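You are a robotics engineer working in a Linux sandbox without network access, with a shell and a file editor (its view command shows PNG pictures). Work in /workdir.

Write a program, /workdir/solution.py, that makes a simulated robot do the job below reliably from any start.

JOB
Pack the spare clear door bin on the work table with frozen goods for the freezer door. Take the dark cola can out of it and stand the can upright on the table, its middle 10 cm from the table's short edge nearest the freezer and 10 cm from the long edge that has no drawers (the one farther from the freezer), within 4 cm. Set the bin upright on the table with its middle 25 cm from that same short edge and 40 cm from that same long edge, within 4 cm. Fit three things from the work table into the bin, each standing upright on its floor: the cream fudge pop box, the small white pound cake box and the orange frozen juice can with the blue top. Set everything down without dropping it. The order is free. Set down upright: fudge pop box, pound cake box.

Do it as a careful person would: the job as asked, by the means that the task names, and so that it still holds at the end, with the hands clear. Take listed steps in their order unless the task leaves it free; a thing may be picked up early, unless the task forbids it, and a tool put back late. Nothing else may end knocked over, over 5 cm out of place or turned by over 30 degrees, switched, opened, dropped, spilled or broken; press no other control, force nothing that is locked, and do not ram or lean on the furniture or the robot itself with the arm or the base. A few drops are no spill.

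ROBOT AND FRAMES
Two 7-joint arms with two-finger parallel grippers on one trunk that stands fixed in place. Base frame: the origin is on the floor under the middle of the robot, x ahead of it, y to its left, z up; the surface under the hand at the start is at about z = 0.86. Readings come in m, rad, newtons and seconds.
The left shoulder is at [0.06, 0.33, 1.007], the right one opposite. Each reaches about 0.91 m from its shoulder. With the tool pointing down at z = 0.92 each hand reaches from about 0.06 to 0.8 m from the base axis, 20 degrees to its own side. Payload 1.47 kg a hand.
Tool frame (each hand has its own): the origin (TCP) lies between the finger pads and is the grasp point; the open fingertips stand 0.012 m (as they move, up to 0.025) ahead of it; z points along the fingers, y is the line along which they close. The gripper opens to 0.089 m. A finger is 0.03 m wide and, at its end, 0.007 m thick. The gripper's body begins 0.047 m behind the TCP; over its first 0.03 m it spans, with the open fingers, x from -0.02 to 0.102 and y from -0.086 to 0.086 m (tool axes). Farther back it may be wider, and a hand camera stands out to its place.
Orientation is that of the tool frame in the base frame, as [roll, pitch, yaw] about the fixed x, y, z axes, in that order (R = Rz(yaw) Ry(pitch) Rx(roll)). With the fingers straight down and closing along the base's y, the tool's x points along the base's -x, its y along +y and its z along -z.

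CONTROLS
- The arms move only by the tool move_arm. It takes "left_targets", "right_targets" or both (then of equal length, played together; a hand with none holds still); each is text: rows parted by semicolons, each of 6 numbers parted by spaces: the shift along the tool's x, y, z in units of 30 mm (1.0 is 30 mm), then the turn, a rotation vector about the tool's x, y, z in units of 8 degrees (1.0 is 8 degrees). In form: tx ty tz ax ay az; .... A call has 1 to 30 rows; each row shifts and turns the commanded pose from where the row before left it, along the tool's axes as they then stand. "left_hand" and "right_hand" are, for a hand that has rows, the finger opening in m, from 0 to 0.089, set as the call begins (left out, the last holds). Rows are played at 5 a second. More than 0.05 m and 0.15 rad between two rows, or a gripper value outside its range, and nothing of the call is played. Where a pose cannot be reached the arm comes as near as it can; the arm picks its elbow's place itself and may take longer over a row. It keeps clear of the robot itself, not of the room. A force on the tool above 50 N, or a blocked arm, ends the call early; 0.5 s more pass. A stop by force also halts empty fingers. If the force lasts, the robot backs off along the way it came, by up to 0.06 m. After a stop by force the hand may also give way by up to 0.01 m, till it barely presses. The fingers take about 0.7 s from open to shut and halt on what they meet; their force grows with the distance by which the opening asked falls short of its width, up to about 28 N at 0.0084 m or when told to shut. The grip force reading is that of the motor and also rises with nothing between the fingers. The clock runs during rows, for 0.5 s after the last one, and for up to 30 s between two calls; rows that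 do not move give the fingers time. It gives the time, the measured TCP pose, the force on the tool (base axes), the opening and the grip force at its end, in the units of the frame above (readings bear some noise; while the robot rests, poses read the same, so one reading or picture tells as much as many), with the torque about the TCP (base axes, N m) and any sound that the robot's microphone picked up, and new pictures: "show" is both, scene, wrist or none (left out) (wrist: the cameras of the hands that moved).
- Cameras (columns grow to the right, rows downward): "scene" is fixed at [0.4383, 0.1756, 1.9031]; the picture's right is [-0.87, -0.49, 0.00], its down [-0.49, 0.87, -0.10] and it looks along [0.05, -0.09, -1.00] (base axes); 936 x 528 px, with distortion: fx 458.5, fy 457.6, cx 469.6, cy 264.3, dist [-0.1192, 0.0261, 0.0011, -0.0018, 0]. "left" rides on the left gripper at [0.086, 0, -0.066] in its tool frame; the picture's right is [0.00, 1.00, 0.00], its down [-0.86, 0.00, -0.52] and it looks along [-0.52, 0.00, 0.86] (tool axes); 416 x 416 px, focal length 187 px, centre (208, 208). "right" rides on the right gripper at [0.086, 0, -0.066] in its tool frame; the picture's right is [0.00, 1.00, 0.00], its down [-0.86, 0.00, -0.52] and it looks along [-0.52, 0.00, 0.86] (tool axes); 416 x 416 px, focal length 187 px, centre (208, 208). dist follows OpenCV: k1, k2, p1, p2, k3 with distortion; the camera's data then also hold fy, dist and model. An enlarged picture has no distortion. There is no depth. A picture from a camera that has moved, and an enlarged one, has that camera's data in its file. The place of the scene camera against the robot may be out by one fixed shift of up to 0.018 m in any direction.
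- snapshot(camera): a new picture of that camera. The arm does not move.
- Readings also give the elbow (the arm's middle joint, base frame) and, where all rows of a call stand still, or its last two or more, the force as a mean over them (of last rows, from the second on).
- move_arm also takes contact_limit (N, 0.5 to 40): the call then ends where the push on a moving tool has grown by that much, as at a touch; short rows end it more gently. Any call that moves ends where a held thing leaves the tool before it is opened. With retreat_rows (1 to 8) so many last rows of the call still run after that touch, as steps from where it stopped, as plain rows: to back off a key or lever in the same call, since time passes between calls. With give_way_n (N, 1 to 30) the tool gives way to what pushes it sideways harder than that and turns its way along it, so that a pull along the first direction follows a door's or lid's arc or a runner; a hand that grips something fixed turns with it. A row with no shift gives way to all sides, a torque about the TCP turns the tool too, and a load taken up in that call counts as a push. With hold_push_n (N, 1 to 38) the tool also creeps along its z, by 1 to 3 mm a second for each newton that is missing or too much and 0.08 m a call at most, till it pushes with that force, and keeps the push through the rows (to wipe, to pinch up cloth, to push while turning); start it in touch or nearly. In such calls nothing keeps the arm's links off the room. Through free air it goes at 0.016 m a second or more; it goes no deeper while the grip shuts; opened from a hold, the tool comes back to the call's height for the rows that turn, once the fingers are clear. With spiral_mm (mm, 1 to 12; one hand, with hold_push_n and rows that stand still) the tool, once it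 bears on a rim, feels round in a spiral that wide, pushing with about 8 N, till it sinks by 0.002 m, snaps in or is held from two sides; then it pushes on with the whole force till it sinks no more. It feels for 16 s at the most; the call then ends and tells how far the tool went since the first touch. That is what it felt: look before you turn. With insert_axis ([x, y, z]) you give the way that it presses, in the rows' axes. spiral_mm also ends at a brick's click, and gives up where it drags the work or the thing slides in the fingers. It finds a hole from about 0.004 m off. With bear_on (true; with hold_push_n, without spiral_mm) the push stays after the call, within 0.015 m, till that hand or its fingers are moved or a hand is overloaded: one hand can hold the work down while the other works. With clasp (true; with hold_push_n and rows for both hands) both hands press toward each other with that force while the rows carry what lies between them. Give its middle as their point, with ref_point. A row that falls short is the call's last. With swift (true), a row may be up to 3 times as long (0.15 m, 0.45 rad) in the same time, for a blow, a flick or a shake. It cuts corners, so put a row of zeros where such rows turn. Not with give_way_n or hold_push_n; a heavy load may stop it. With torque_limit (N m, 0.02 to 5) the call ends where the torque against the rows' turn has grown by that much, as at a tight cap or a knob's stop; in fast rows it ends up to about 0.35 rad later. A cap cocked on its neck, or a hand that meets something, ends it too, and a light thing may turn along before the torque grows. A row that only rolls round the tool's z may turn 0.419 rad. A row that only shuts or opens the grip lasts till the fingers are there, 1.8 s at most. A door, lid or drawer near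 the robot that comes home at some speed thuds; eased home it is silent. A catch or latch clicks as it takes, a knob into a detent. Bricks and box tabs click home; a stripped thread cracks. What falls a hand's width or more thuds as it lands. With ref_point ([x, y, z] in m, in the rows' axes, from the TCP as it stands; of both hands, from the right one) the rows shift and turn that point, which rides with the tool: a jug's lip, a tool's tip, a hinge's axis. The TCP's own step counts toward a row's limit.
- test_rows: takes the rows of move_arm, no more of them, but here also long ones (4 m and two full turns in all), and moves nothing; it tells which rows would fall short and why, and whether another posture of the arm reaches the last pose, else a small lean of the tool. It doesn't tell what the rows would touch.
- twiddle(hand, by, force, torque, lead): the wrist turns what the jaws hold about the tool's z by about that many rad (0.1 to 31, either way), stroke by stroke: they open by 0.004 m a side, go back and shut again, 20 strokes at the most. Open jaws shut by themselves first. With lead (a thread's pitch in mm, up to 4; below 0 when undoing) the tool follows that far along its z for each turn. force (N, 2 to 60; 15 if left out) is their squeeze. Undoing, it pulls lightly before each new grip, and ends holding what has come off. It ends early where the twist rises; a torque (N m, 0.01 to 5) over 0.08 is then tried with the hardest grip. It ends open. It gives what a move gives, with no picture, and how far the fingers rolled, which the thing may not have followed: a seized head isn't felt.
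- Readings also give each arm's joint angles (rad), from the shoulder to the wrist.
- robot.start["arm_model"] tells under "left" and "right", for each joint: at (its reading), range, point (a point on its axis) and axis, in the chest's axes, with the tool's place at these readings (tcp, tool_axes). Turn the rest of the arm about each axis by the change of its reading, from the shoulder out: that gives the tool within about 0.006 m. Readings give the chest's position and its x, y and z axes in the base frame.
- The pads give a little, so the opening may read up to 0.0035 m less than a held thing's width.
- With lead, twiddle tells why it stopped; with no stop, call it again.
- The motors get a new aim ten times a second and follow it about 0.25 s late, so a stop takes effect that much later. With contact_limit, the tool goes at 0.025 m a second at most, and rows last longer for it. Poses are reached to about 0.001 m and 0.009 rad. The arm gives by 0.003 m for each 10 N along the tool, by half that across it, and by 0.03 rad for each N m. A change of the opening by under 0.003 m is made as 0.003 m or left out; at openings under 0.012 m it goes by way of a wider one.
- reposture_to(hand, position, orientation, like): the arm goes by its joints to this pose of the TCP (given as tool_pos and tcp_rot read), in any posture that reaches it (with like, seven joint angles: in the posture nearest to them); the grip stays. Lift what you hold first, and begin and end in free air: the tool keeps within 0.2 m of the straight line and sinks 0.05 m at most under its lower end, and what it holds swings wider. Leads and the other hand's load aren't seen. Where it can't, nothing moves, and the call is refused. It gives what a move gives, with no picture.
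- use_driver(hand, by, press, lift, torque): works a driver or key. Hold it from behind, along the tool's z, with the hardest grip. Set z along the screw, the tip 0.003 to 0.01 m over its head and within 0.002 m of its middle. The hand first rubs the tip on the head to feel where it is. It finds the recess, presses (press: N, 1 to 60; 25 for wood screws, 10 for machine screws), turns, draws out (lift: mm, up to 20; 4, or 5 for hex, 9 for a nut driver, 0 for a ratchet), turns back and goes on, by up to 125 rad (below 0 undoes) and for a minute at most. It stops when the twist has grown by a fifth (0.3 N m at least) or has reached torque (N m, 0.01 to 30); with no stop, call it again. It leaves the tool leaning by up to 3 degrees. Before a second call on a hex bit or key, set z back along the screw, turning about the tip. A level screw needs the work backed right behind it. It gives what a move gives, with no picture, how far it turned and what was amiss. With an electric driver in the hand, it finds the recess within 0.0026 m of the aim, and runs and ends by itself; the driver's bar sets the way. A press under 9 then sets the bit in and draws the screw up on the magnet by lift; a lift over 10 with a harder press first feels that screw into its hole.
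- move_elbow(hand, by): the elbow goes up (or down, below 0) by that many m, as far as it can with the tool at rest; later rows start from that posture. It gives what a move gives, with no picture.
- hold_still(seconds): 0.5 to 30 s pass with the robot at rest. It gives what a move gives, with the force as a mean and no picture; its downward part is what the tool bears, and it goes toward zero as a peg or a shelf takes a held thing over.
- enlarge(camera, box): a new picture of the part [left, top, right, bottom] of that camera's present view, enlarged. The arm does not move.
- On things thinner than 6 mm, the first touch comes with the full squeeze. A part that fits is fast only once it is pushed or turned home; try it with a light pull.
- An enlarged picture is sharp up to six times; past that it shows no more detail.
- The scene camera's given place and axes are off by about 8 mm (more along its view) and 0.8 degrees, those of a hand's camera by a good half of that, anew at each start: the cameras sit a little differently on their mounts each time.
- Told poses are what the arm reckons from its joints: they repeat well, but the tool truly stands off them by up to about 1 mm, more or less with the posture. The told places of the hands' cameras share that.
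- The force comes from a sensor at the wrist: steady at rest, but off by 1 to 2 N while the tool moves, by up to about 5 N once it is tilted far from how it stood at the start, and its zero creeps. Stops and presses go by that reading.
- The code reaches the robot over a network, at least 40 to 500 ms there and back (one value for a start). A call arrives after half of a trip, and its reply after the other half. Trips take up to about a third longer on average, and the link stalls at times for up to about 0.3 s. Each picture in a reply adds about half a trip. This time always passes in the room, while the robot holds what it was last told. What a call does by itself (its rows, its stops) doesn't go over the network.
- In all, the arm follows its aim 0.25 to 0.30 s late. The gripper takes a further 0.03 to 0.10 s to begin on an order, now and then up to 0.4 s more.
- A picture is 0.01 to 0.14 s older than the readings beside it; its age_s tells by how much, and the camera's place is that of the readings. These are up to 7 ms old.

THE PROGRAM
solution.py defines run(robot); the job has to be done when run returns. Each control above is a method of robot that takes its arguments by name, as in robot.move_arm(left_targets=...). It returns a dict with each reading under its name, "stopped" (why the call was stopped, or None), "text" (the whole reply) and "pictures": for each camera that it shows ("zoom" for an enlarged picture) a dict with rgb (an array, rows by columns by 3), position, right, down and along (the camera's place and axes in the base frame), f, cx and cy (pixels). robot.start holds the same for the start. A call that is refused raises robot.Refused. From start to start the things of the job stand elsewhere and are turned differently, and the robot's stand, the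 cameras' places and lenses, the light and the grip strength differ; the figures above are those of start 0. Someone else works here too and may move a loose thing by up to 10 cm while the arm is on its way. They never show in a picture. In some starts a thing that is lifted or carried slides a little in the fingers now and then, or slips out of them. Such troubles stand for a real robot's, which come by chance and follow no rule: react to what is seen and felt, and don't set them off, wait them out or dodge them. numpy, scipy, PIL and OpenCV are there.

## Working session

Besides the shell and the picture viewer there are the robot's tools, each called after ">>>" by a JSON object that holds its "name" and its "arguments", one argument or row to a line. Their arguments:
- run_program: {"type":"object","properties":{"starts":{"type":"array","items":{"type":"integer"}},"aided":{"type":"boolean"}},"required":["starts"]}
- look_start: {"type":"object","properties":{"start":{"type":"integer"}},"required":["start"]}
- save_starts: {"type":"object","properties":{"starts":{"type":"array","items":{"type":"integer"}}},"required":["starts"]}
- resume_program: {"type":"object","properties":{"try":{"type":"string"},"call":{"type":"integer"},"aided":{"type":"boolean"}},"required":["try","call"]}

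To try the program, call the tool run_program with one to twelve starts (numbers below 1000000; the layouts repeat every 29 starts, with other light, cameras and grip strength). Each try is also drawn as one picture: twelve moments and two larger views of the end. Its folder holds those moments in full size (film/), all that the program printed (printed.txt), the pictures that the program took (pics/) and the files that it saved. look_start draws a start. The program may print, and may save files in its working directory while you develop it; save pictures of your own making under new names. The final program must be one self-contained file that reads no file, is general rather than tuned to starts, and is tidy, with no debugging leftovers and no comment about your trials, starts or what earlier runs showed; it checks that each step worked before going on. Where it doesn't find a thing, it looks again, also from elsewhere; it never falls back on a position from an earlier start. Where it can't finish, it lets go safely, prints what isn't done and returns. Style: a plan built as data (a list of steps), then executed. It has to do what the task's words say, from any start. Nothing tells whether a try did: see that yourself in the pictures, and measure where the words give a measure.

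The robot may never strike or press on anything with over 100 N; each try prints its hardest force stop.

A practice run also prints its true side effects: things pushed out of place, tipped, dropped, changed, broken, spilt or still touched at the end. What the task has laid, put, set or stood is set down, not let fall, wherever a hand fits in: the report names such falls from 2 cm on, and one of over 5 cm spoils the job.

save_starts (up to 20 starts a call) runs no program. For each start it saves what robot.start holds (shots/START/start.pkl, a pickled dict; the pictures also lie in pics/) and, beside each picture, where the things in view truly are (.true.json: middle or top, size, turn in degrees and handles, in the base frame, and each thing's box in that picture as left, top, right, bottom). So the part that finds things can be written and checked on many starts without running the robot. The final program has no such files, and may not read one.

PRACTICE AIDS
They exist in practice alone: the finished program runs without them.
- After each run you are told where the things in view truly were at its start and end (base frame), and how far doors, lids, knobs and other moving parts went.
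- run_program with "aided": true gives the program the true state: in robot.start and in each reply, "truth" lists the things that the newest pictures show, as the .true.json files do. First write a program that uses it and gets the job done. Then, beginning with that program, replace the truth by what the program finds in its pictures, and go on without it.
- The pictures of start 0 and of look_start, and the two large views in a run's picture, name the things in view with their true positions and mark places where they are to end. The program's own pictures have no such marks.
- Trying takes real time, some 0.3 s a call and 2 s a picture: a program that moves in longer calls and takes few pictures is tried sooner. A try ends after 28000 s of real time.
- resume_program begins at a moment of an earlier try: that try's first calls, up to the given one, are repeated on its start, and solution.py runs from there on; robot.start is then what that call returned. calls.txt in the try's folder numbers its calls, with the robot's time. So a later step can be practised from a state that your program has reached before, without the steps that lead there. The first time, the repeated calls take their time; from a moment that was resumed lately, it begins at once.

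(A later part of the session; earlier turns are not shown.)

```bash
cd /workdir && ls && wc -l src/* && cat build.sh && python dev/odd.py '062_*' | head -80; grep -h -E 'FORCE|SETBACK|STOP' runs/062_*/log.txt | head -60
```

```text
build.sh
dev
pics
runs
shots
solution.py
src
start0
truth.py
  125 src/10_head.py
  213 src/20_arm.py
  352 src/30_shapes.py
  302 src/40_vision.py
   22 src/45_eye.py
  191 src/50_bench.py
  186 src/60_plan.py
  281 src/70_work.py
  137 src/80_job.py
 1809 total
#!/bin/sh
cd /workdir
if [ "$1" = dev ]; then cat src/*.py dev/hook.py dev/hook2.py > solution.py; else cat src/*.py > solution.py; fi
python -c "import ast;ast.parse(open('solution.py').read())" && wc -l solution.py
== 062_start120
161 265.4 TEST slid 5 False
== 062_start149
256 419.9 STOP move_arm stopped in row 18 (left hand): the held thing left the tool; the commanded pose is now the []
== 062_start202018
 68 148.6 load bin slid [-4.2 0.5 5.9] 0 deg err [-0.2 4.5 -5.7 0.1] tilt 0/1 0.44/117 0.44/117 0.34/118 0.31/120 w 0.0037 23.8N
 73 158.1 touch [-0.3 0.1 6.4] [-0.4 0.4 -0.9]
220 391.4 load cake slid [-7.6 -0. 1.2] -0 deg err [-1.4 3.6 -2.8 0.2] tilt 0/0 0.71/45 w 0.0429 2.7N
257 455.9 load cake slid [1.4 0.2 6.8] -1 deg err [-1.3 -1.3 -5.3 0. ] tilt 1/1 w 0.0651 2.3N
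302 544.5 refit cake True err [ 0.5 4.3 -0.5 -0.1] tilt 0/0 0.57/31
== 062_start228048
== 062_start33
239 435.3 STOP move_arm stopped in row 1 (left hand): the held thing left the tool; the commanded pose is now the []
241 445.2 TEST slid 13 False
== 062_start41469
124 254.8 TEST slid 4 False
== 062_start62
161 318.4 TEST slid 8 False
177 348.8 TEST slid 5 False
== 062_start648593
== 062_start685101
201 338.1 load fudge slid [-3.4 -0. -2.1] -6 deg err [-0.1 -2.7 1.3 0. ] tilt 7/1 w 0.0475 9.0N
210 352.2 touch [ 1.6 0.6 21.6] [ 0.1 0.2 -6. ]
== 062_start753023
== 062_start853301
== 062_start91
123 205.0    FORCE 3.7 at 43.0
158 254.1    FORCE 3.7 at 43.0
166 270.9    STOP move_arm stopped in row 1 (left hand): the held thing left the tool; the commanded pose is now the  []
175 285.5    FORCE 3.6 at 42.3
202 328.4    STOP move_arm stopped in row 1 (left hand): the held thing left the tool; the commanded pose is now the  []
204 334.3    STOP move_arm stopped in row 1 (left hand): the held thing left the tool; the commanded pose is now the  []
214 349.8    FORCE 3.5 at 64.8
249 411.1    FORCE 9.3 at 47.9
117 201.3    STOP move_arm stopped in row 1 (left hand): the held thing left the tool; the commanded pose is now the  []
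124 214.2    FORCE 1.4 at 43.5
130 222.5    FORCE 1.5 at 43.5
136 229.7    STOP move_arm stopped in row 1 (left hand): the held thing left the tool; the commanded pose is now the  []
144 243.3    FORCE 1.7 at 42.9
150 251.6    FORCE 1.8 at 42.9
164 267.9    FORCE 2.8 at 41.2
191 308.5    STOP move_arm stopped in row 1 (left hand): the held thing left the tool; the commanded pose is now the  []
193 314.5    STOP move_arm stopped in row 1 (left hand): the held thing left the tool; the commanded pose is now the  []
201 328.2    FORCE 1.6 at 43.2
207 336.5    FORCE 1.7 at 43.2
220 352.6    FORCE 2.4 at 42.3
226 359.2    STOP move_arm stopped in row 1 (left hand): the held thing left the tool; the commanded pose is now the  []
228 365.5    STOP move_arm stopped in row 1 (left hand): the held thing left the tool; the commanded pose is now the  []
236 379.4    FORCE 1.8 at 41.5
243 388.0    STOP move_arm stopped in row 1 (left hand): the held thing left the tool; the commanded pose is now the  []
251 401.8    FORCE 3.0 at 40.9
256 419.9    STOP move_arm stopped in row 18 (left hand): the held thing left the tool; the commanded pose is now the []
288 457.7    FORCE 3.4 at 65.5
315 512.9    STOP move_arm stopped in row 1 (right hand): the held thing left the tool; the commanded pose is now the []
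324 527.9    FORCE 8.5 at 48.1
122 236.4    FORCE 2.6 at 44.0
135 254.3    FORCE 2.9 at 42.9
149 273.9    FORCE 3.6 at 42.5
184 330.0    FORCE 2.6 at 43.7
197 347.4    FORCE 2.8 at 43.7
203 355.3    STOP move_arm stopped in row 1 (left hand): the held thing left the tool; the commanded pose is now the  []
212 371.4    FORCE 3.1 at 42.9
249 434.6    FORCE 3.2 at 65.5
285 506.4    FORCE 7.1 at 48.1
122 259.1    FORCE 3.3 at 65.2
156 332.7    FORCE 8.3 at 48.1
114 226.0    STOP move_arm stopped in row 1 (left hand): the held thing left the tool; the commanded pose is now the  []
124 243.9    FORCE 2.9 at 43.7
130 252.4    STOP move_arm stopped in row 1 (left hand): the held thing left the tool; the commanded pose is now the  []
138 268.0    FORCE 3.4 at 43.0
166 316.8    STOP move_arm stopped in row 1 (left hand): the held thing left the tool; the commanded pose is now the  []
174 332.2    FORCE 2.2 at 43.0
187 350.3    FORCE 2.5 at 42.3
201 370.1    FORCE 3.4 at 42.0
238 433.7    FORCE 4.4 at 64.8
239 435.3    STOP move_arm stopped in row 1 (left hand): the held thing left the tool; the commanded pose is now the  []
256 466.1    FORCE 3.7 at 63.7
291 538.7    FORCE 8.1 at 47.9
121 241.7    FORCE 3.4 at 64.9
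139 277.4    FORCE 3.8 at 64.3
174 350.4    FORCE 7.9 at 47.9
114 231.2    STOP move_arm stopped in row 1 (left hand): the held thing left the tool; the commanded pose is now the  []
123 248.0    FORCE 3.8 at 42.4
158 306.8    FORCE 3.4 at 43.2
174 336.7    FORCE 3.8 at 42.4
190 367.5    FORCE 4.0 at 42.0
```

```bash
cd /workdir && cat src/10_head* src/20_arm* src/30_shapes*
```

```text
"""Pack the freezer's spare door bin.

The hand cameras are calibrated on the grain of the table top, the things are
found by fitting their shapes to the pictures, and the steps of PLAN are
carried out one by one, each checked by sight and touch before the next.

A thing's place is a 4 x 4 frame.  A hand's pose is (x, y, z, yaw, tilt): the
fingers close along a level line, turned by yaw, and lean about it by tilt.
"""
from collections import Counter
from contextlib import suppress
from dataclasses import dataclass, field, replace
from functools import lru_cache
from itertools import chain, combinations, cycle, islice, product

import cv2
import numpy as np
from scipy import ndimage
from scipy.optimize import least_squares
from scipy.spatial.transform import Rotation

PI = np.pi
UP = np.array([0.0, 0.0, 1.0])


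class Setback(Exception):
    """A step went wrong in a way that a fresh attempt may mend."""


class Loosened(Setback):
    """A move was cut short because the load seemed to leave the fingers."""


class NoWay(Setback):
    """No hand can move a thing as it now lies."""


# ------------------------------------------------------------------ geometry

def turn(vector):
    """The rotation matrix of a rotation vector."""
    return cv2.Rodrigues(np.array(vector, float))[0]


def frame(position=(0, 0, 0), axes=np.eye(3)):
    result = np.eye(4)
    result[:3, :3], result[:3, 3] = axes, position
    return result


def outward(place, points):
    """Points given in a frame, seen from outside it."""
    return points @ place[:3, :3].T + place[:3, 3]


def inward(place, points):
    """Points seen from within a frame."""
    return (points - place[:3, 3]) @ place[:3, :3]


def wrap(angle, period=2 * PI):
    return (angle + period / 2) % period - period / 2


def heading(vector):
    return np.arctan2(vector[..., 1], vector[..., 0])


def unit(vectors):
    return vectors / np.maximum(np.linalg.norm(vectors, axis=-1, keepdims=True), 1e-9)


def turned(place, vector):
    """A frame, turned where it stands by a rotation vector."""
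    return frame(place[:3, 3], turn(vector) @ place[:3, :3])


def levelled(place, up):
    """A frame, turned the least so that a direction in it points straight up."""
    for _ in range(3):
        place = turned(place, np.cross(place[:3, :3] @ up, UP))
    return place


def lattice(*ranges):
    """All combinations of the values given for each coordinate."""
    return np.stack(np.meshgrid(*ranges, indexing='ij'), -1)


def tool_axes(poses):
    """The tool's axes, as columns, for one hand pose or many."""
    yaw, tilt = poses[..., 3], poses[..., 4]
    cy, sy, ct, st = np.cos(yaw), np.sin(yaw), np.cos(tilt), np.sin(tilt)
    return np.stack([np.stack([-cy * ct, -sy * ct, -st], -1),
                     np.stack([-sy, cy, 0 * yaw], -1),
                     np.stack([cy * st, sy * st, -ct], -1)], -1)


def tool_frame(pose):
    return frame(pose[:3], tool_axes(pose))


def hand_pose(tool):
    """The hand pose nearest to a tool frame."""
    return np.r_[tool[:3, 3], heading(tool[:3, 1]) - PI / 2,
                 np.arctan2(-tool[2, 0], -tool[2, 2])]


def raised(pose, by):
    return pose + np.array([0, 0, by, 0, 0])


def backed(pose, by):
    """A pose drawn back along the fingers."""
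    return pose - np.r_[by * tool_axes(pose)[:, 2], 0, 0]


def trace(waypoints, step=0.02, swing=0.12):
    """Poses at short intervals along straight legs."""
    poses = [waypoints[0]]
    for a, b in zip(waypoints, waypoints[1:]):
        count = max(np.linalg.norm((b - a)[:3]) / step, np.linalg.norm((b - a)[3:]) / swing)
        poses.extend(np.linspace(a, b, int(count) + 2)[1:])
    return np.array(poses)


# ---------------------------------------------------------------------- arms

OPEN = 0.089
RELEASE = 0.009
FINGER_STEP = 0.00305
FOREARM_GAP = 0.115


class Arm:
    """One arm: its readings, its reach and its moves."""

    def __init__(self, robot, side, clearance):
        """clearance tells how far points are from what the forearm has to keep off."""
        self.robot, self.side, self.clearance, self.reply = robot, side, clearance, robot.start
        model = robot.start['arm_model'][side]
        chest = np.array(robot.start['chest position'])
        self.rest_angles, self.limits = np.array(model['at']), np.array(model['range'])
        self.points, self.axes = np.array(model['point']) + chest, unit(np.array(model['axis']))
        self.rest_tool = frame(np.array(model['tcp']) + chest, np.array(model['tool_axes']).T)
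        self.shoulder = self.points[0]
        self.sense = np.sign(self.axes[0, 2])
        self.outside = np.sign(self.shoulder[1])
        self.aim = self.tool

    def reading(self, name):
        return np.array(self.reply[f'{self.side}_{name}'], float)

    @property
    def tool(self):
        axes = Rotation.from_euler('xyz', self.reading('tcp_rot')).as_matrix()
        return frame(self.reading('tool_pos'), axes)

    @property
    def pose(self):
        return self.unwound(hand_pose(self.aim))

    @property
    def opening(self):
        return float(self.reading('gripper_width'))

    def unwound(self, pose):
        """The same pose or poses, with the yaw counted as the last joint can reach it."""
        pose, middle = pose.copy(), heading(pose[..., :3] - self.shoulder) + PI
        pose[..., 3] = middle + wrap(pose[..., 3] - middle)
        return pose

    def chain(self, angles):
        """Tool places and axes, joint points and joint axes for rows of joint angles."""
        axes, shift = np.tile(np.eye(3), (len(angles), 1, 1)), np.zeros((len(angles), 3))
        points, lines = [], []
        for point, line, by in zip(self.points, self.axes, (angles - self.rest_angles).T):
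            points.append(axes @ point + shift)
            lines.append(axes @ line)
            axes = axes @ Rotation.from_rotvec(by[:, None] * line).as_matrix()
            shift = points[-1] - axes @ point
        return (axes @ self.rest_tool[:3, 3] + shift, axes @ self.rest_tool[:3, :3],
                np.stack(points, 1), np.stack(lines, 1))

    def solve(self, angles, places, axes, elbow_up):
        """Turn rows of joint angles the least to give the tool these places and axes.

        Returns the angles, how far each row falls short, and the joints' places.
        """
        for _ in range(25):
            place, now, points, lines = self.chain(angles)
            twist = Rotation.from_matrix(axes @ now.transpose(0, 2, 1)).as_rotvec()
            error = np.concatenate([places - place, 0.3 * twist], 1)
            if np.abs(error).max() < 2e-4:
                break
            rates = np.concatenate([np.cross(lines, place[:, None] - points), 0.3 * lines], 2)
            if elbow_up:
                rates[:, 2] = 0
            damped = rates.transpose(0, 2, 1) @ rates + 2e-4 * np.eye(6)
            change = (rates @ np.linalg.solve(damped, error[..., None]))[..., 0]
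            angles = angles + change / np.maximum(1, np.abs(change).max(1, keepdims=True) / 0.4)
        return angles, np.abs(error).max(1), points

    def forearm_room(self, joints):
        return self.clearance(np.linspace(joints[:, 3], joints[:, 5], 6)).min(0) - FOREARM_GAP

    def postures(self, poses):
        """Elbow-up joint angles for hand poses, and the room (rad) that each posture has.

        The room ends at the joints' limits, at a straight elbow, at a wrist that
        is straight or turned over, and where the forearm comes close to something.
        """
        bearing = heading(poses[:, :3] - self.shoulder)
        angles = np.tile([0, 0, 0, 1.5, 0, 1.4, 0], (len(poses), 1))
        angles[:, 0] = self.sense * bearing
        angles[:, 6] = -self.sense * (poses[:, 3] - bearing - PI)
        angles, short, joints = self.solve(angles, poses[:, :3], tool_axes(poses), elbow_up=True)
        rooms = [np.minimum(angles - self.limits[:, 0], self.limits[:, 1] - angles).min(1) - 0.15,
                 angles[:, 3] - 0.7, angles[:, 5] - 0.3, 1.9 - abs(angles[:, 4]), 5 * self.forearm_room(joints)]
        return angles, np.where(short < 1e-3, np.min(rooms, 0), -1)

    def safe_stretch(self, frames):
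        """How many frames the arm can follow, picking its elbow's place itself, before it comes close to something."""
        angles = self.reading('joint angles')[None]
        for count, goal in enumerate(frames):
            angles, _, joints = self.solve(angles, goal[:3, 3], goal[:3, :3], elbow_up=False)
            if self.forearm_room(joints) < 0:
                return max(count, 1)
        return len(frames)

    def reaches(self, waypoints):
        return self.postures(trace(waypoints, 0.06, 0.4))[1].min() > 0

    def strain(self, pose):
        """How awkward a pose is: far out, leaning, or with the wrist wound far round."""
        out = pose[:3] - self.shoulder
        return np.hypot(*out[:2]) + 0.7 * abs(pose[4]) + 0.02 * (pose[3] - heading(out) - PI) ** 2

    def joints(self, pose):
        return self.chain(self.postures(pose[None])[0])[2][0]

    def outline(self, pose):
        """Convex solids round the hand and the forearm in a pose."""
        forearm = np.vstack([joint + ring(0.07, 0) for joint in self.joints(pose)])
        return [outward(tool_frame(pose), gripper_points(OPEN)), forearm]

    def call(self, control, **arguments):
        self.reply = getattr(self.robot, control)(**arguments)
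        return self.reply['stopped']

    def play(self, frames, opening=None, **options):
        """Lead the tool through frames; tell why it was stopped, if it was."""
        if opening is not None:
            options[f'{self.side}_hand'] = float(np.clip(opening, 0, OPEN))
        for first in range(0, len(frames), 30):
            rows = []
            for goal in frames[first:first + 30]:
                move = np.linalg.inv(self.aim) @ goal
                spin = Rotation.from_matrix(move[:3, :3]).as_rotvec(degrees=True)
                rows.append(' '.join(f'{v:.5f}' for v in np.r_[move[:3, 3] / 0.03, spin / 8]))
                self.aim = goal
            stopped = self.call('move_arm', **{f'{self.side}_targets': '; '.join(rows)}, **options)
            if stopped or np.linalg.norm(self.tool[:3, 3] - self.aim[:3, 3]) > 0.008:
                self.aim = self.tool
                return stopped or 'the arm fell short'
        return None

    def eased(self, waypoints, step):
        """Tool frames along straight legs, easing into and out of each."""
        frames, a = [], self.pose
        for b in waypoints:
            rows = max(np.linalg.norm((b - a)[:3]) / step, np.linalg.norm((b - a)[3:]) / 0.13)
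            speed = np.r_[0.4, np.ones(max(0, int(np.ceil(rows - 0.8)))), 0.4]
            frames += [tool_frame(a + (b - a) * s) for s in np.cumsum(speed) / speed.sum()]
            a = b
        return frames

    def go(self, *waypoints, step=0.04, opening=None):
        """Move through free air; raise the elbow on the way if it strays, and leave it up."""
        frames, stopped = self.eased(waypoints, step), None
        while frames and not stopped:
            count = self.safe_stretch(frames)
            stopped, frames = self.play(frames[:count], opening), frames[count:]
            if frames or np.linalg.norm(self.reading('elbow') - self.joints(self.pose)[3]) > 0.05:
                self.raise_elbow()
        if stopped:
            raise (Loosened if 'left the tool' in stopped else Setback)(f'{self.side} arm: {stopped}')

    def feel_to(self, pose, force, step=0.004):
        """Creep toward a pose; tell whether something stopped the tool."""
        frames = [tool_frame(p) for p in trace([self.pose, pose], step, 0.03)[1:]]
        return self.play(frames, contact_limit=force) is not None

    def set_fingers(self, opening):
        self.play([self.aim], opening)

    def squeeze(self, openings):
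        """Shut the fingers step by step, so that they never strike; where they bounce, let them settle."""
        for opening in (*openings, None):
            if self.play([self.aim], opening):
                self.call('hold_still', seconds=4)

    def settled_grip_force(self, count=6):
        """The mean grip force, once the fingers have stopped hunting for their opening."""
        readings = []
        for _ in range(4 * count):
            self.call('hold_still', seconds=0.8)
            readings.append((self.opening, self.reading('grip_force')))
            openings, forces = np.transpose(readings[-count:])
            if len(forces) == count and np.ptp(openings) < 0.0009:
                break
        return forces.mean()

    def holds(self, width):
        return (max(width - 0.02, 0.0012) < self.opening < width + 0.005 and
                (self.reading('grip_force') > 1.8 or self.settled_grip_force() > 0.6))

    def raise_elbow(self):
        self.call('move_elbow', hand=self.side, by=0.2)

    def swing_to(self, pose):
        """Go by the joints into the elbow-up posture of a pose."""
        angles = self.postures(pose[None])[0][0]
        orientation = Rotation.from_matrix(tool_axes(pose)).as_euler('xyz')
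        stopped = self.call('reposture_to', hand=self.side, position=pose[:3].tolist(),
                            orientation=orientation.tolist(), like=angles.tolist())
        self.aim = self.tool if stopped else tool_frame(pose)
        if stopped:
            raise Setback(f'{self.side} arm: {stopped}')


    def get_ready(self):
        """Lift the empty hand high over the table, and go into the elbow-up posture there."""
        self.raise_elbow()
        start = self.aim[:3, 3]
        ends = np.linspace(start, [max(start[0], 0.38), start[1], 1.2], 7)[1:]
        self.play([frame(end, self.aim[:3, :3]) for end in ends], OPEN)
        self.swing_to(np.array([0.4, self.outside * 0.33, 1.22, PI, 0]))

# -------------------------------------------------------------------- shapes

def block(low, high):
    """The corners of an axis-aligned block."""
    return np.array(list(product(*zip(low, high))), float)


def ring(radius, z, count=24):
    angles = np.arange(count) * 2 * PI / count
    return np.c_[radius * np.cos(angles), radius * np.sin(angles), np.full(count, z)]


def box_distance(points, half):
    beyond = np.abs(points) - half
    return np.linalg.norm(np.maximum(beyond, 0), axis=-1) + np.minimum(beyond.max(-1), 0)


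def cut_up(segments, length=0.02):
    """Long segments as several short ones."""
    pieces = []
    for a, b in segments:
        ends = np.linspace(a, b, int(np.linalg.norm(b - a) / length) + 2)
        pieces += zip(ends, ends[1:])
    return np.array(pieces).reshape(-1, 2, 3)


def finger_reach(opening):
    """How far the fingertips stand ahead of the grasp point."""
    return 0.025 - 0.013 * (opening / OPEN) ** 3


def finger_blocks(opening):
    """The fingers and their links as (low, high) blocks in the tool frame."""
    pad, tip, knee = opening / 2, finger_reach(opening), 0.058 + 0.32 * opening
    finger = [((-0.015, pad, tip - 0.012), (0.015, pad + 0.007, tip)),
< truncated lines 375-376 >
...)),
              ((-0.010, pad + 0.015, tip - 0.095), (0.010, knee, tip - 0.066))]
    mirrored = [((a[0], -b[1], a[2]), (b[0], -a[1], b[2])) for a, b in finger]
    return finger + mirrored


def block_skin(low, high, pitch):
    """Points all over the surface of a block."""
    counts = np.ceil((np.subtract(high, low)) / pitch).astype(int) + 1
    points = lattice(*map(np.linspace, low, high, counts)).reshape(-1, 3)
    return points[((points == low) | (points == high)).any(1)]


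# The gripper's body, its camera with the bracket, and the wrist, in the tool frame.
HAND_BLOCKS = [((-0.025, -0.052, -0.09), (0.025, 0.052, -0.046)), ((0.078, -0.014, -0.1), (0.112, 0.014, -0.063)),
               ((-0.06, -0.018, -0.125), (0.078, 0.018, -0.088)), ((-0.045, -0.05, -0.27), (0.045, 0.05, -0.125))]
HAND_BULK = np.vstack([block_skin(*part, pitch) for part, pitch in zip(HAND_BLOCKS, (0.014, 0.02, 0.025, 0.04))])


@lru_cache
def gripper_points(opening):
    fingers = [block_skin(low, high, 0.012) for low, high in finger_blocks(opening)]
    return np.vstack(fingers + [HAND_BULK])


ALL_YAWS = np.arange(16) * PI / 8
TILTS = np.array([0, 0.2, -0.2, 0.35, -0.35, 0.5, -0.5, 0.65, -0.65, 0.8, -0.8, 0.95, -0.95])
DEPTHS = (0.043, 0.036, 0.028, 0.019, 0.01, 0.002)
STANDING = np.eye(3)
ON_SIDE = turn([0, PI / 2, 0])
ON_FACE = turn([0, 0, PI / 2]) @ turn([PI / 2, 0, 0])


@dataclass
class Patch:
    """How a level part of a thing looks from above: a cue, weighted over the part's area."""
    cue: str
    height: float
    region: callable
    weight: float


def oblong(half_x, half_y, middle_x=0.0):
    return lambda x, y: (abs(x - middle_x) < half_x) & (abs(y) < half_y)


def border(half_x, half_y, width=0.012):
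    inner, outer = oblong(half_x, half_y), oblong(half_x + width, half_y + width)
    return lambda x, y: outer(x, y) & ~inner(x, y)


def annulus(inner, outer):
    return lambda x, y: (np.hypot(x, y) >= inner) & (np.hypot(x, y) < outer)


@dataclass(eq=False)
class Thing:
    """A solid with its frame at its middle and z toward its top."""
    name: str
    size: tuple
    place: np.ndarray = field(default=None, init=False)
    least_support = 0.45
    near_misses = (0,)  # shifts along y by which its model may settle on the wrong edges
    sure_force = None  # the grip force that holds a soft thing; None if it bears a full squeeze
    symmetry = None  # the turn about z after which it looks the same; None if it is round

    @property
    def half(self):
        return np.array(self.size) / 2

    @property
    def hull(self):
        return outward(self.place, self.corners)

    @property
    def top(self):
        return self.hull[:, 2].max()

    @property
    def upright(self):
        return self.place[2, 2] > 0.97

    @property
    def resting_side(self):
        return self.side_up(self.place)

    def side_up(self, place):
        """The direction in its frame that will point up when it has settled from a given place."""
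        up = place[2, :3]
        if self.symmetry is None and abs(up[2]) < 0.7:
            return unit(up * [1, 1, 0])
        return np.sign(up) * (abs(up) == abs(up).max())

    def rest_height(self, up):
        """How high the frame lies over what the thing rests on, with that direction in it up."""
        return -(self.corners @ up).min()

    def distance(self, points):
        """Signed distance to the surface, for points in the thing's frame."""
        return box_distance(points, self.half)

    def twins(self):
        """The turns that leave its shape as it is."""
        return [turn(angle * UP) for angle in np.arange(0, 2 * PI - 0.01, self.symmetry or PI / 90)]

    def move_to(self, place):
        """Take a new place: of those that look alike, the one that is turned least."""
        if self.place is not None:
            twins = [place @ frame(axes=twin) for twin in self.twins()]
            place = max(twins, key=lambda twin: (twin * self.place)[:3, :3].sum())
        self.place = place

    def bites(self, width, firmness):
        """The openings to ask, one after the other, of fingers that meet it at a given width."""
        return [max(width + 0.005, 0.013), 0.0]

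    def pinched(self, tool, opening):
        """Its shape between the fingers."""
        return self

    def solids(self):
        """Convex parts that together fill the thing where it now is."""
        return [self.hull]

    def grips(self, up):
        """Hand poses from which the thing can be turned that way up, each with the width met and a cost."""
        toward = unit(UP + self.place[:3, :3] @ up)
        top = (self.hull @ toward).max() - self.place[:3, 3] @ toward
        for (yaw, width, cost), tilt, depth in product(self.pinches(), TILTS, DEPTHS):
            offset = max(top - depth, 0) * toward
            pose = np.r_[self.place[:3, 3] + offset, yaw, tilt]
            if self.distance(inward(self.place, outward(tool_frame(pose), HAND_BULK))).min() > 0.009:
                shallow, lever = max(0.028 - depth, 0), np.hypot(*offset[:2])
                yield pose, width, cost + 20 * shallow + 3 * abs(depth - 0.028) + 40 * lever

    def edges(self, view, place):
        """The outline and the borders of the faces in sight, as short segments."""
        eye = inward(place, view.position)
        pixels = view.project(outward(place, self.corners)).astype(np.float32)
        loops = [cv2.convexHull(pixels, returnPoints=False)[:, 0]]
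        loops += [face for face, normal in self.faces
                  if unit(eye - self.corners[face].mean(0)) @ normal > 0.15]
        pairs = {tuple(sorted(pair)) for loop in loops for pair in zip(loop, np.roll(loop, 1))}
        return cut_up(self.corners[np.array(sorted(pairs))]), None


class Carton(Thing):
    symmetry = PI

    def __init__(self, name, size, give, sure_force):
        """give: the share of its width by which a gentle grip squeezes it."""
        super().__init__(name, size)
        self.give, self.sure_force = give, sure_force
        self.corners = block(-self.half, self.half)
        loops = ([0, 1, 3, 2], [4, 5, 7, 6], [0, 1, 5, 4], [2, 3, 7, 6], [0, 2, 6, 4], [1, 3, 7, 5])
        self.faces = [(loop, unit(self.corners[loop].mean(0))) for loop in loops]
        self.skin = block_skin(-self.half, self.half, 0.018)

    def twins(self):
        return [STANDING] + [turn(PI * axis) for axis in np.eye(3)]

    def bites(self, width, firmness):
        return np.arange(width * (1 - self.give * firmness), width + 0.004, FINGER_STEP)[::-1]

    def pinched(self, tool, opening):
        size = np.array(self.size)
        size[np.abs(tool[:3, 1] @ self.place[:3, :3]).argmax()] = opening + 0.0005
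        return Carton(self.name, size, self.give, self.sure_force)

    def pinches(self):
        """The yaws at which the fingers can close on two faces, each with the width met and a cost.

        A soft thing is safer between the faces that are farther apart.
        """
        for axis, width in zip(self.place[:3, :2].T, self.size):
            if abs(axis[2]) < 0.3 and width < OPEN - 0.01:
                yield from ((heading(axis) + side * PI / 2, width, 0.5 * self.give / width) for side in (1, -1))

    def looks(self):
        """For each way of resting: the axes, the span of yaws that differ, and the patches."""
        for axes in (STANDING, ON_SIDE, ON_FACE):
            x, y, z = np.abs(axes) @ self.half
            yield axes, PI, [Patch('pale', 2 * z, oblong(x, y), 0.5),
                             Patch('pale', 2 * z, border(x, y), -0.5)]


class Can(Thing):
    def __init__(self, name, profile, standing, lying):
        """profile: (radius, height) from the foot up; standing and lying: its patches."""
        radii, heights = np.array(profile).T
        super().__init__(name, (2 * radii.max(), 2 * radii.max(), heights[-1]))
        self.standing, self.lying = standing, lying
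        self.corners = np.vstack([ring(r, z - self.half[2]) for r, z in profile])
        index = np.arange(len(self.corners)).reshape(len(profile), -1)
        self.faces = [(index[0], -UP), (index[-1], UP)]
        self.skin = np.vstack([ring(self.half[0], z * self.half[2]) for z in np.linspace(-1, 1, 6)])

    def pinches(self):
        yaws = ALL_YAWS if self.upright else heading(self.place[:3, 2]) + np.array([0, PI])
        return [(yaw, self.size[0], 0.0) for yaw in yaws]

    def grips(self, up):
        """Those in which the pads reach its widest part."""
        return (grip for grip in super().grips(up) if np.hypot(*inward(self.place, grip[0][:3])[:2]) < 0.025)

    def looks(self):
        yield STANDING, 0.05, self.standing
        yield ON_SIDE, 2 * PI, self.lying

    def distance(self, points):
        flat = np.stack([np.linalg.norm(points[..., :2], axis=-1), points[..., 2]], -1)
        return box_distance(flat, self.half[1:])


class Bin(Thing):
    """The door bin.  Its frame lies under the middle of its floor, x toward the lipped front."""
    FLOOR, BACK_HEIGHT, FRONT_HEIGHT, WALL = 0.003, 0.096, 0.072, 0.0025
    INNER_WALLS = (-0.064, 0.059)
    least_support = 0.3
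    near_misses = (0, 0.013, -0.013, 0.026, -0.026)
    symmetry = 2 * PI
    # Half of the wall, from the back round to the front: foot (x, y), rim (x, y, z), lip width.
    HALF_WALL = np.array([(-60.5, 0, -64.3, 0, 96, 0), (-60.5, 102, -64.3, 102, 96, 0),
                          (-57.8, 108, -60.8, 111, 96, 0), (-51, 110.5, -52, 114.5, 96, 0),
                          (-38, 110.5, -38, 114.5, 96, 0), (-10, 110.5, -10, 114, 73, 0),
                          (11, 125.5, 10, 129, 72, 0), (12, 125.5, 11, 129, 72, 16),
                          (40, 125.5, 40, 129, 72, 16), (52, 120.5, 54, 123, 72, 13),
                          (56.5, 109, 59, 109, 72, 9.5), (56.5, 0, 59, 0, 72, 9.5)]) / 1000

    def __init__(self, name):
        super().__init__(name, (0.138, 0.296, 0.096))
        wall = np.vstack([self.HALF_WALL, self.HALF_WALL[-2::-1] * [1, -1, 1, -1, 1, 1]])
        self.foot = np.c_[wall[:, :2], np.full(len(wall), self.FLOOR)]
        steps = unit(np.diff(self.foot, axis=0))
        along = unit(np.vstack([steps[-1:] + steps[:1], steps[:-1] + steps[1:], steps[-1:] + steps[:1]]))
        out, rim = np.cross(UP, along), wall[:, 2:5]
        self.lines = np.stack([self.foot, self.foot + self.WALL * out - self.FLOOR * UP,
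                               rim, rim + (self.WALL + wall[:, 5:]) * out], 1)
        self.pieces = np.stack([cut for a, b in zip(self.lines, self.lines[1:])
                                for ends in [np.linspace(a, b, int(np.linalg.norm(b[0] - a[0]) / 0.02) + 2)]
                                for cut in zip(ends, ends[1:])])
        self.pieces = self.pieces[np.linalg.norm(self.pieces[:, 0, 0] - self.pieces[:, 1, 0], axis=1) > 0.005]
        self.corners = self.lines.reshape(-1, 3)
        floor = lattice(np.linspace(-0.03, 0.03, 3), np.linspace(-0.08, 0.08, 5), [0])
        self.skin = np.vstack([self.pieces[:, 0, 1::2].reshape(-1, 3), floor.reshape(-1, 3)])

    def rest_height(self, up):
        return 0.0

    def offset(self, x, y):
        """How far places lie outside the floor's outline."""
        half = self.HALF_WALL[:, :2]
        point = np.stack([x, abs(y)], -1)[..., None, :] - half[:-1]
        leg = np.diff(half, axis=0)
        share = np.clip((point * leg).sum(-1) / (leg * leg).sum(-1), 0, 1)
        gap = np.linalg.norm(point - share[..., None] * leg, axis=-1).min(-1)
        within = (x > half[0, 0]) & (x < half[-1, 0]) & (abs(y) < np.interp(x, *half[1:-1].T))
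        return np.where(within, -gap, gap)

    def looks(self):
        def band(low, high, back=-1.0, front=1.0):
            return lambda x, y: (self.offset(x, y) > low) & (self.offset(x, y) < high) & (x > back) & (x < front)

        yield STANDING, 2 * PI, [Patch('ridge', 0.004, band(-0.002, 0.004), 0.35),
                                 Patch('ridge', 0.04, band(-0.001, 0.005), 0.1),
                                 Patch('ridge', 0.04, band(0.025, 0.04), -0.15),
                                 Patch('ridge', 0.072, band(0.002, 0.015, back=0.012), 0.3),
                                 Patch('ridge', 0.094, band(0.001, 0.007, front=-0.035), 0.25),
                                 Patch('ridge', 0.094, band(0.011, 0.02, front=-0.035), -0.1)]

    def distance(self, points):
        """Distance to the walls, as seen from above."""
        offset = self.offset(points[..., 0], points[..., 1])
        return np.maximum(0.003 - offset, offset - 0.022)

    def solids(self):
        return outward(self.place, self.pieces[:, :, 2:].reshape(-1, 4, 3))

    def grips(self, up):
        """Pinches near the middle of the back wall, which has no lip."""
        for along, depth, side, tilt in product((0, 0.005, 0.01), (0.012, 0.002), (1, -1), TILTS[:5]):
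            point = outward(self.place, np.array([self.INNER_WALLS[0] - self.WALL / 2, along, self.BACK_HEIGHT - depth]))
            yield np.r_[point, heading(self.place[:3, 0]) + side * PI / 2, tilt], self.WALL, 5 * (along - depth)

    def edges(self, view, place):
        """Both borders of each piece of wall as it is seen, and the side on which the wall lies."""
        pixels = view.project(outward(place, self.pieces))
        along = unit(pixels[:, 1, 0] - pixels[:, 0, 0])
        across = (pixels.mean(1) * np.c_[-along[:, 1], along[:, 0]][:, None]).sum(-1)
        index = np.arange(len(across))
        segments = [self.pieces[index, :, pick] for pick in (across.argmin(1), across.argmax(1))]
        return np.concatenate(segments), np.repeat([1, -1], len(index))


def make_things():
    return {
        'bin': Bin('door bin'),
        'juice': Can('frozen juice can', [(0.031, 0), (0.032, 0.095), (0.032, 0.111)],
                     [Patch('blue', 0.111, annulus(0, 0.032), 0.6),
                      Patch('blue', 0.111, annulus(0.034, 0.046), -0.4)],
                     [Patch('blue', 0.055, oblong(0.007, 0.024, 0.048), 0.5),
                      Patch('blue', 0.055, oblong(0.012, 0.024, 0.026), -0.15),
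                      Patch('pale', 0.058, oblong(0.028, 0.02, -0.027), 0.3),
                      Patch('bare', 0.031, border(0.058, 0.035), 0.1)]),
        'cola': Can('cola can', [(0.026, 0), (0.0325, 0.008), (0.0325, 0.095), (0.0275, 0.115)],
                    [Patch('metal', 0.113, annulus(0, 0.025), 0.5),
                     Patch('brown', 0.104, annulus(0.028, 0.034), 0.3),
                     Patch('metal', 0.113, annulus(0.03, 0.04), -0.25)],
                    [Patch('brown', 0.058, oblong(0.008, 0.022, 0.044), 0.3),
                     Patch('brown', 0.06, oblong(0.055, 0.024), 0.4),
                     Patch('bare', 0.033, border(0.06, 0.037), 0.3)]),
        'fudge': Carton('fudge pop box', (0.19, 0.05, 0.125), give=0.095, sure_force=5.5),
        'cake': Carton('pound cake box', (0.075, 0.05, 0.125), give=0.144, sure_force=3.25),
    }
```

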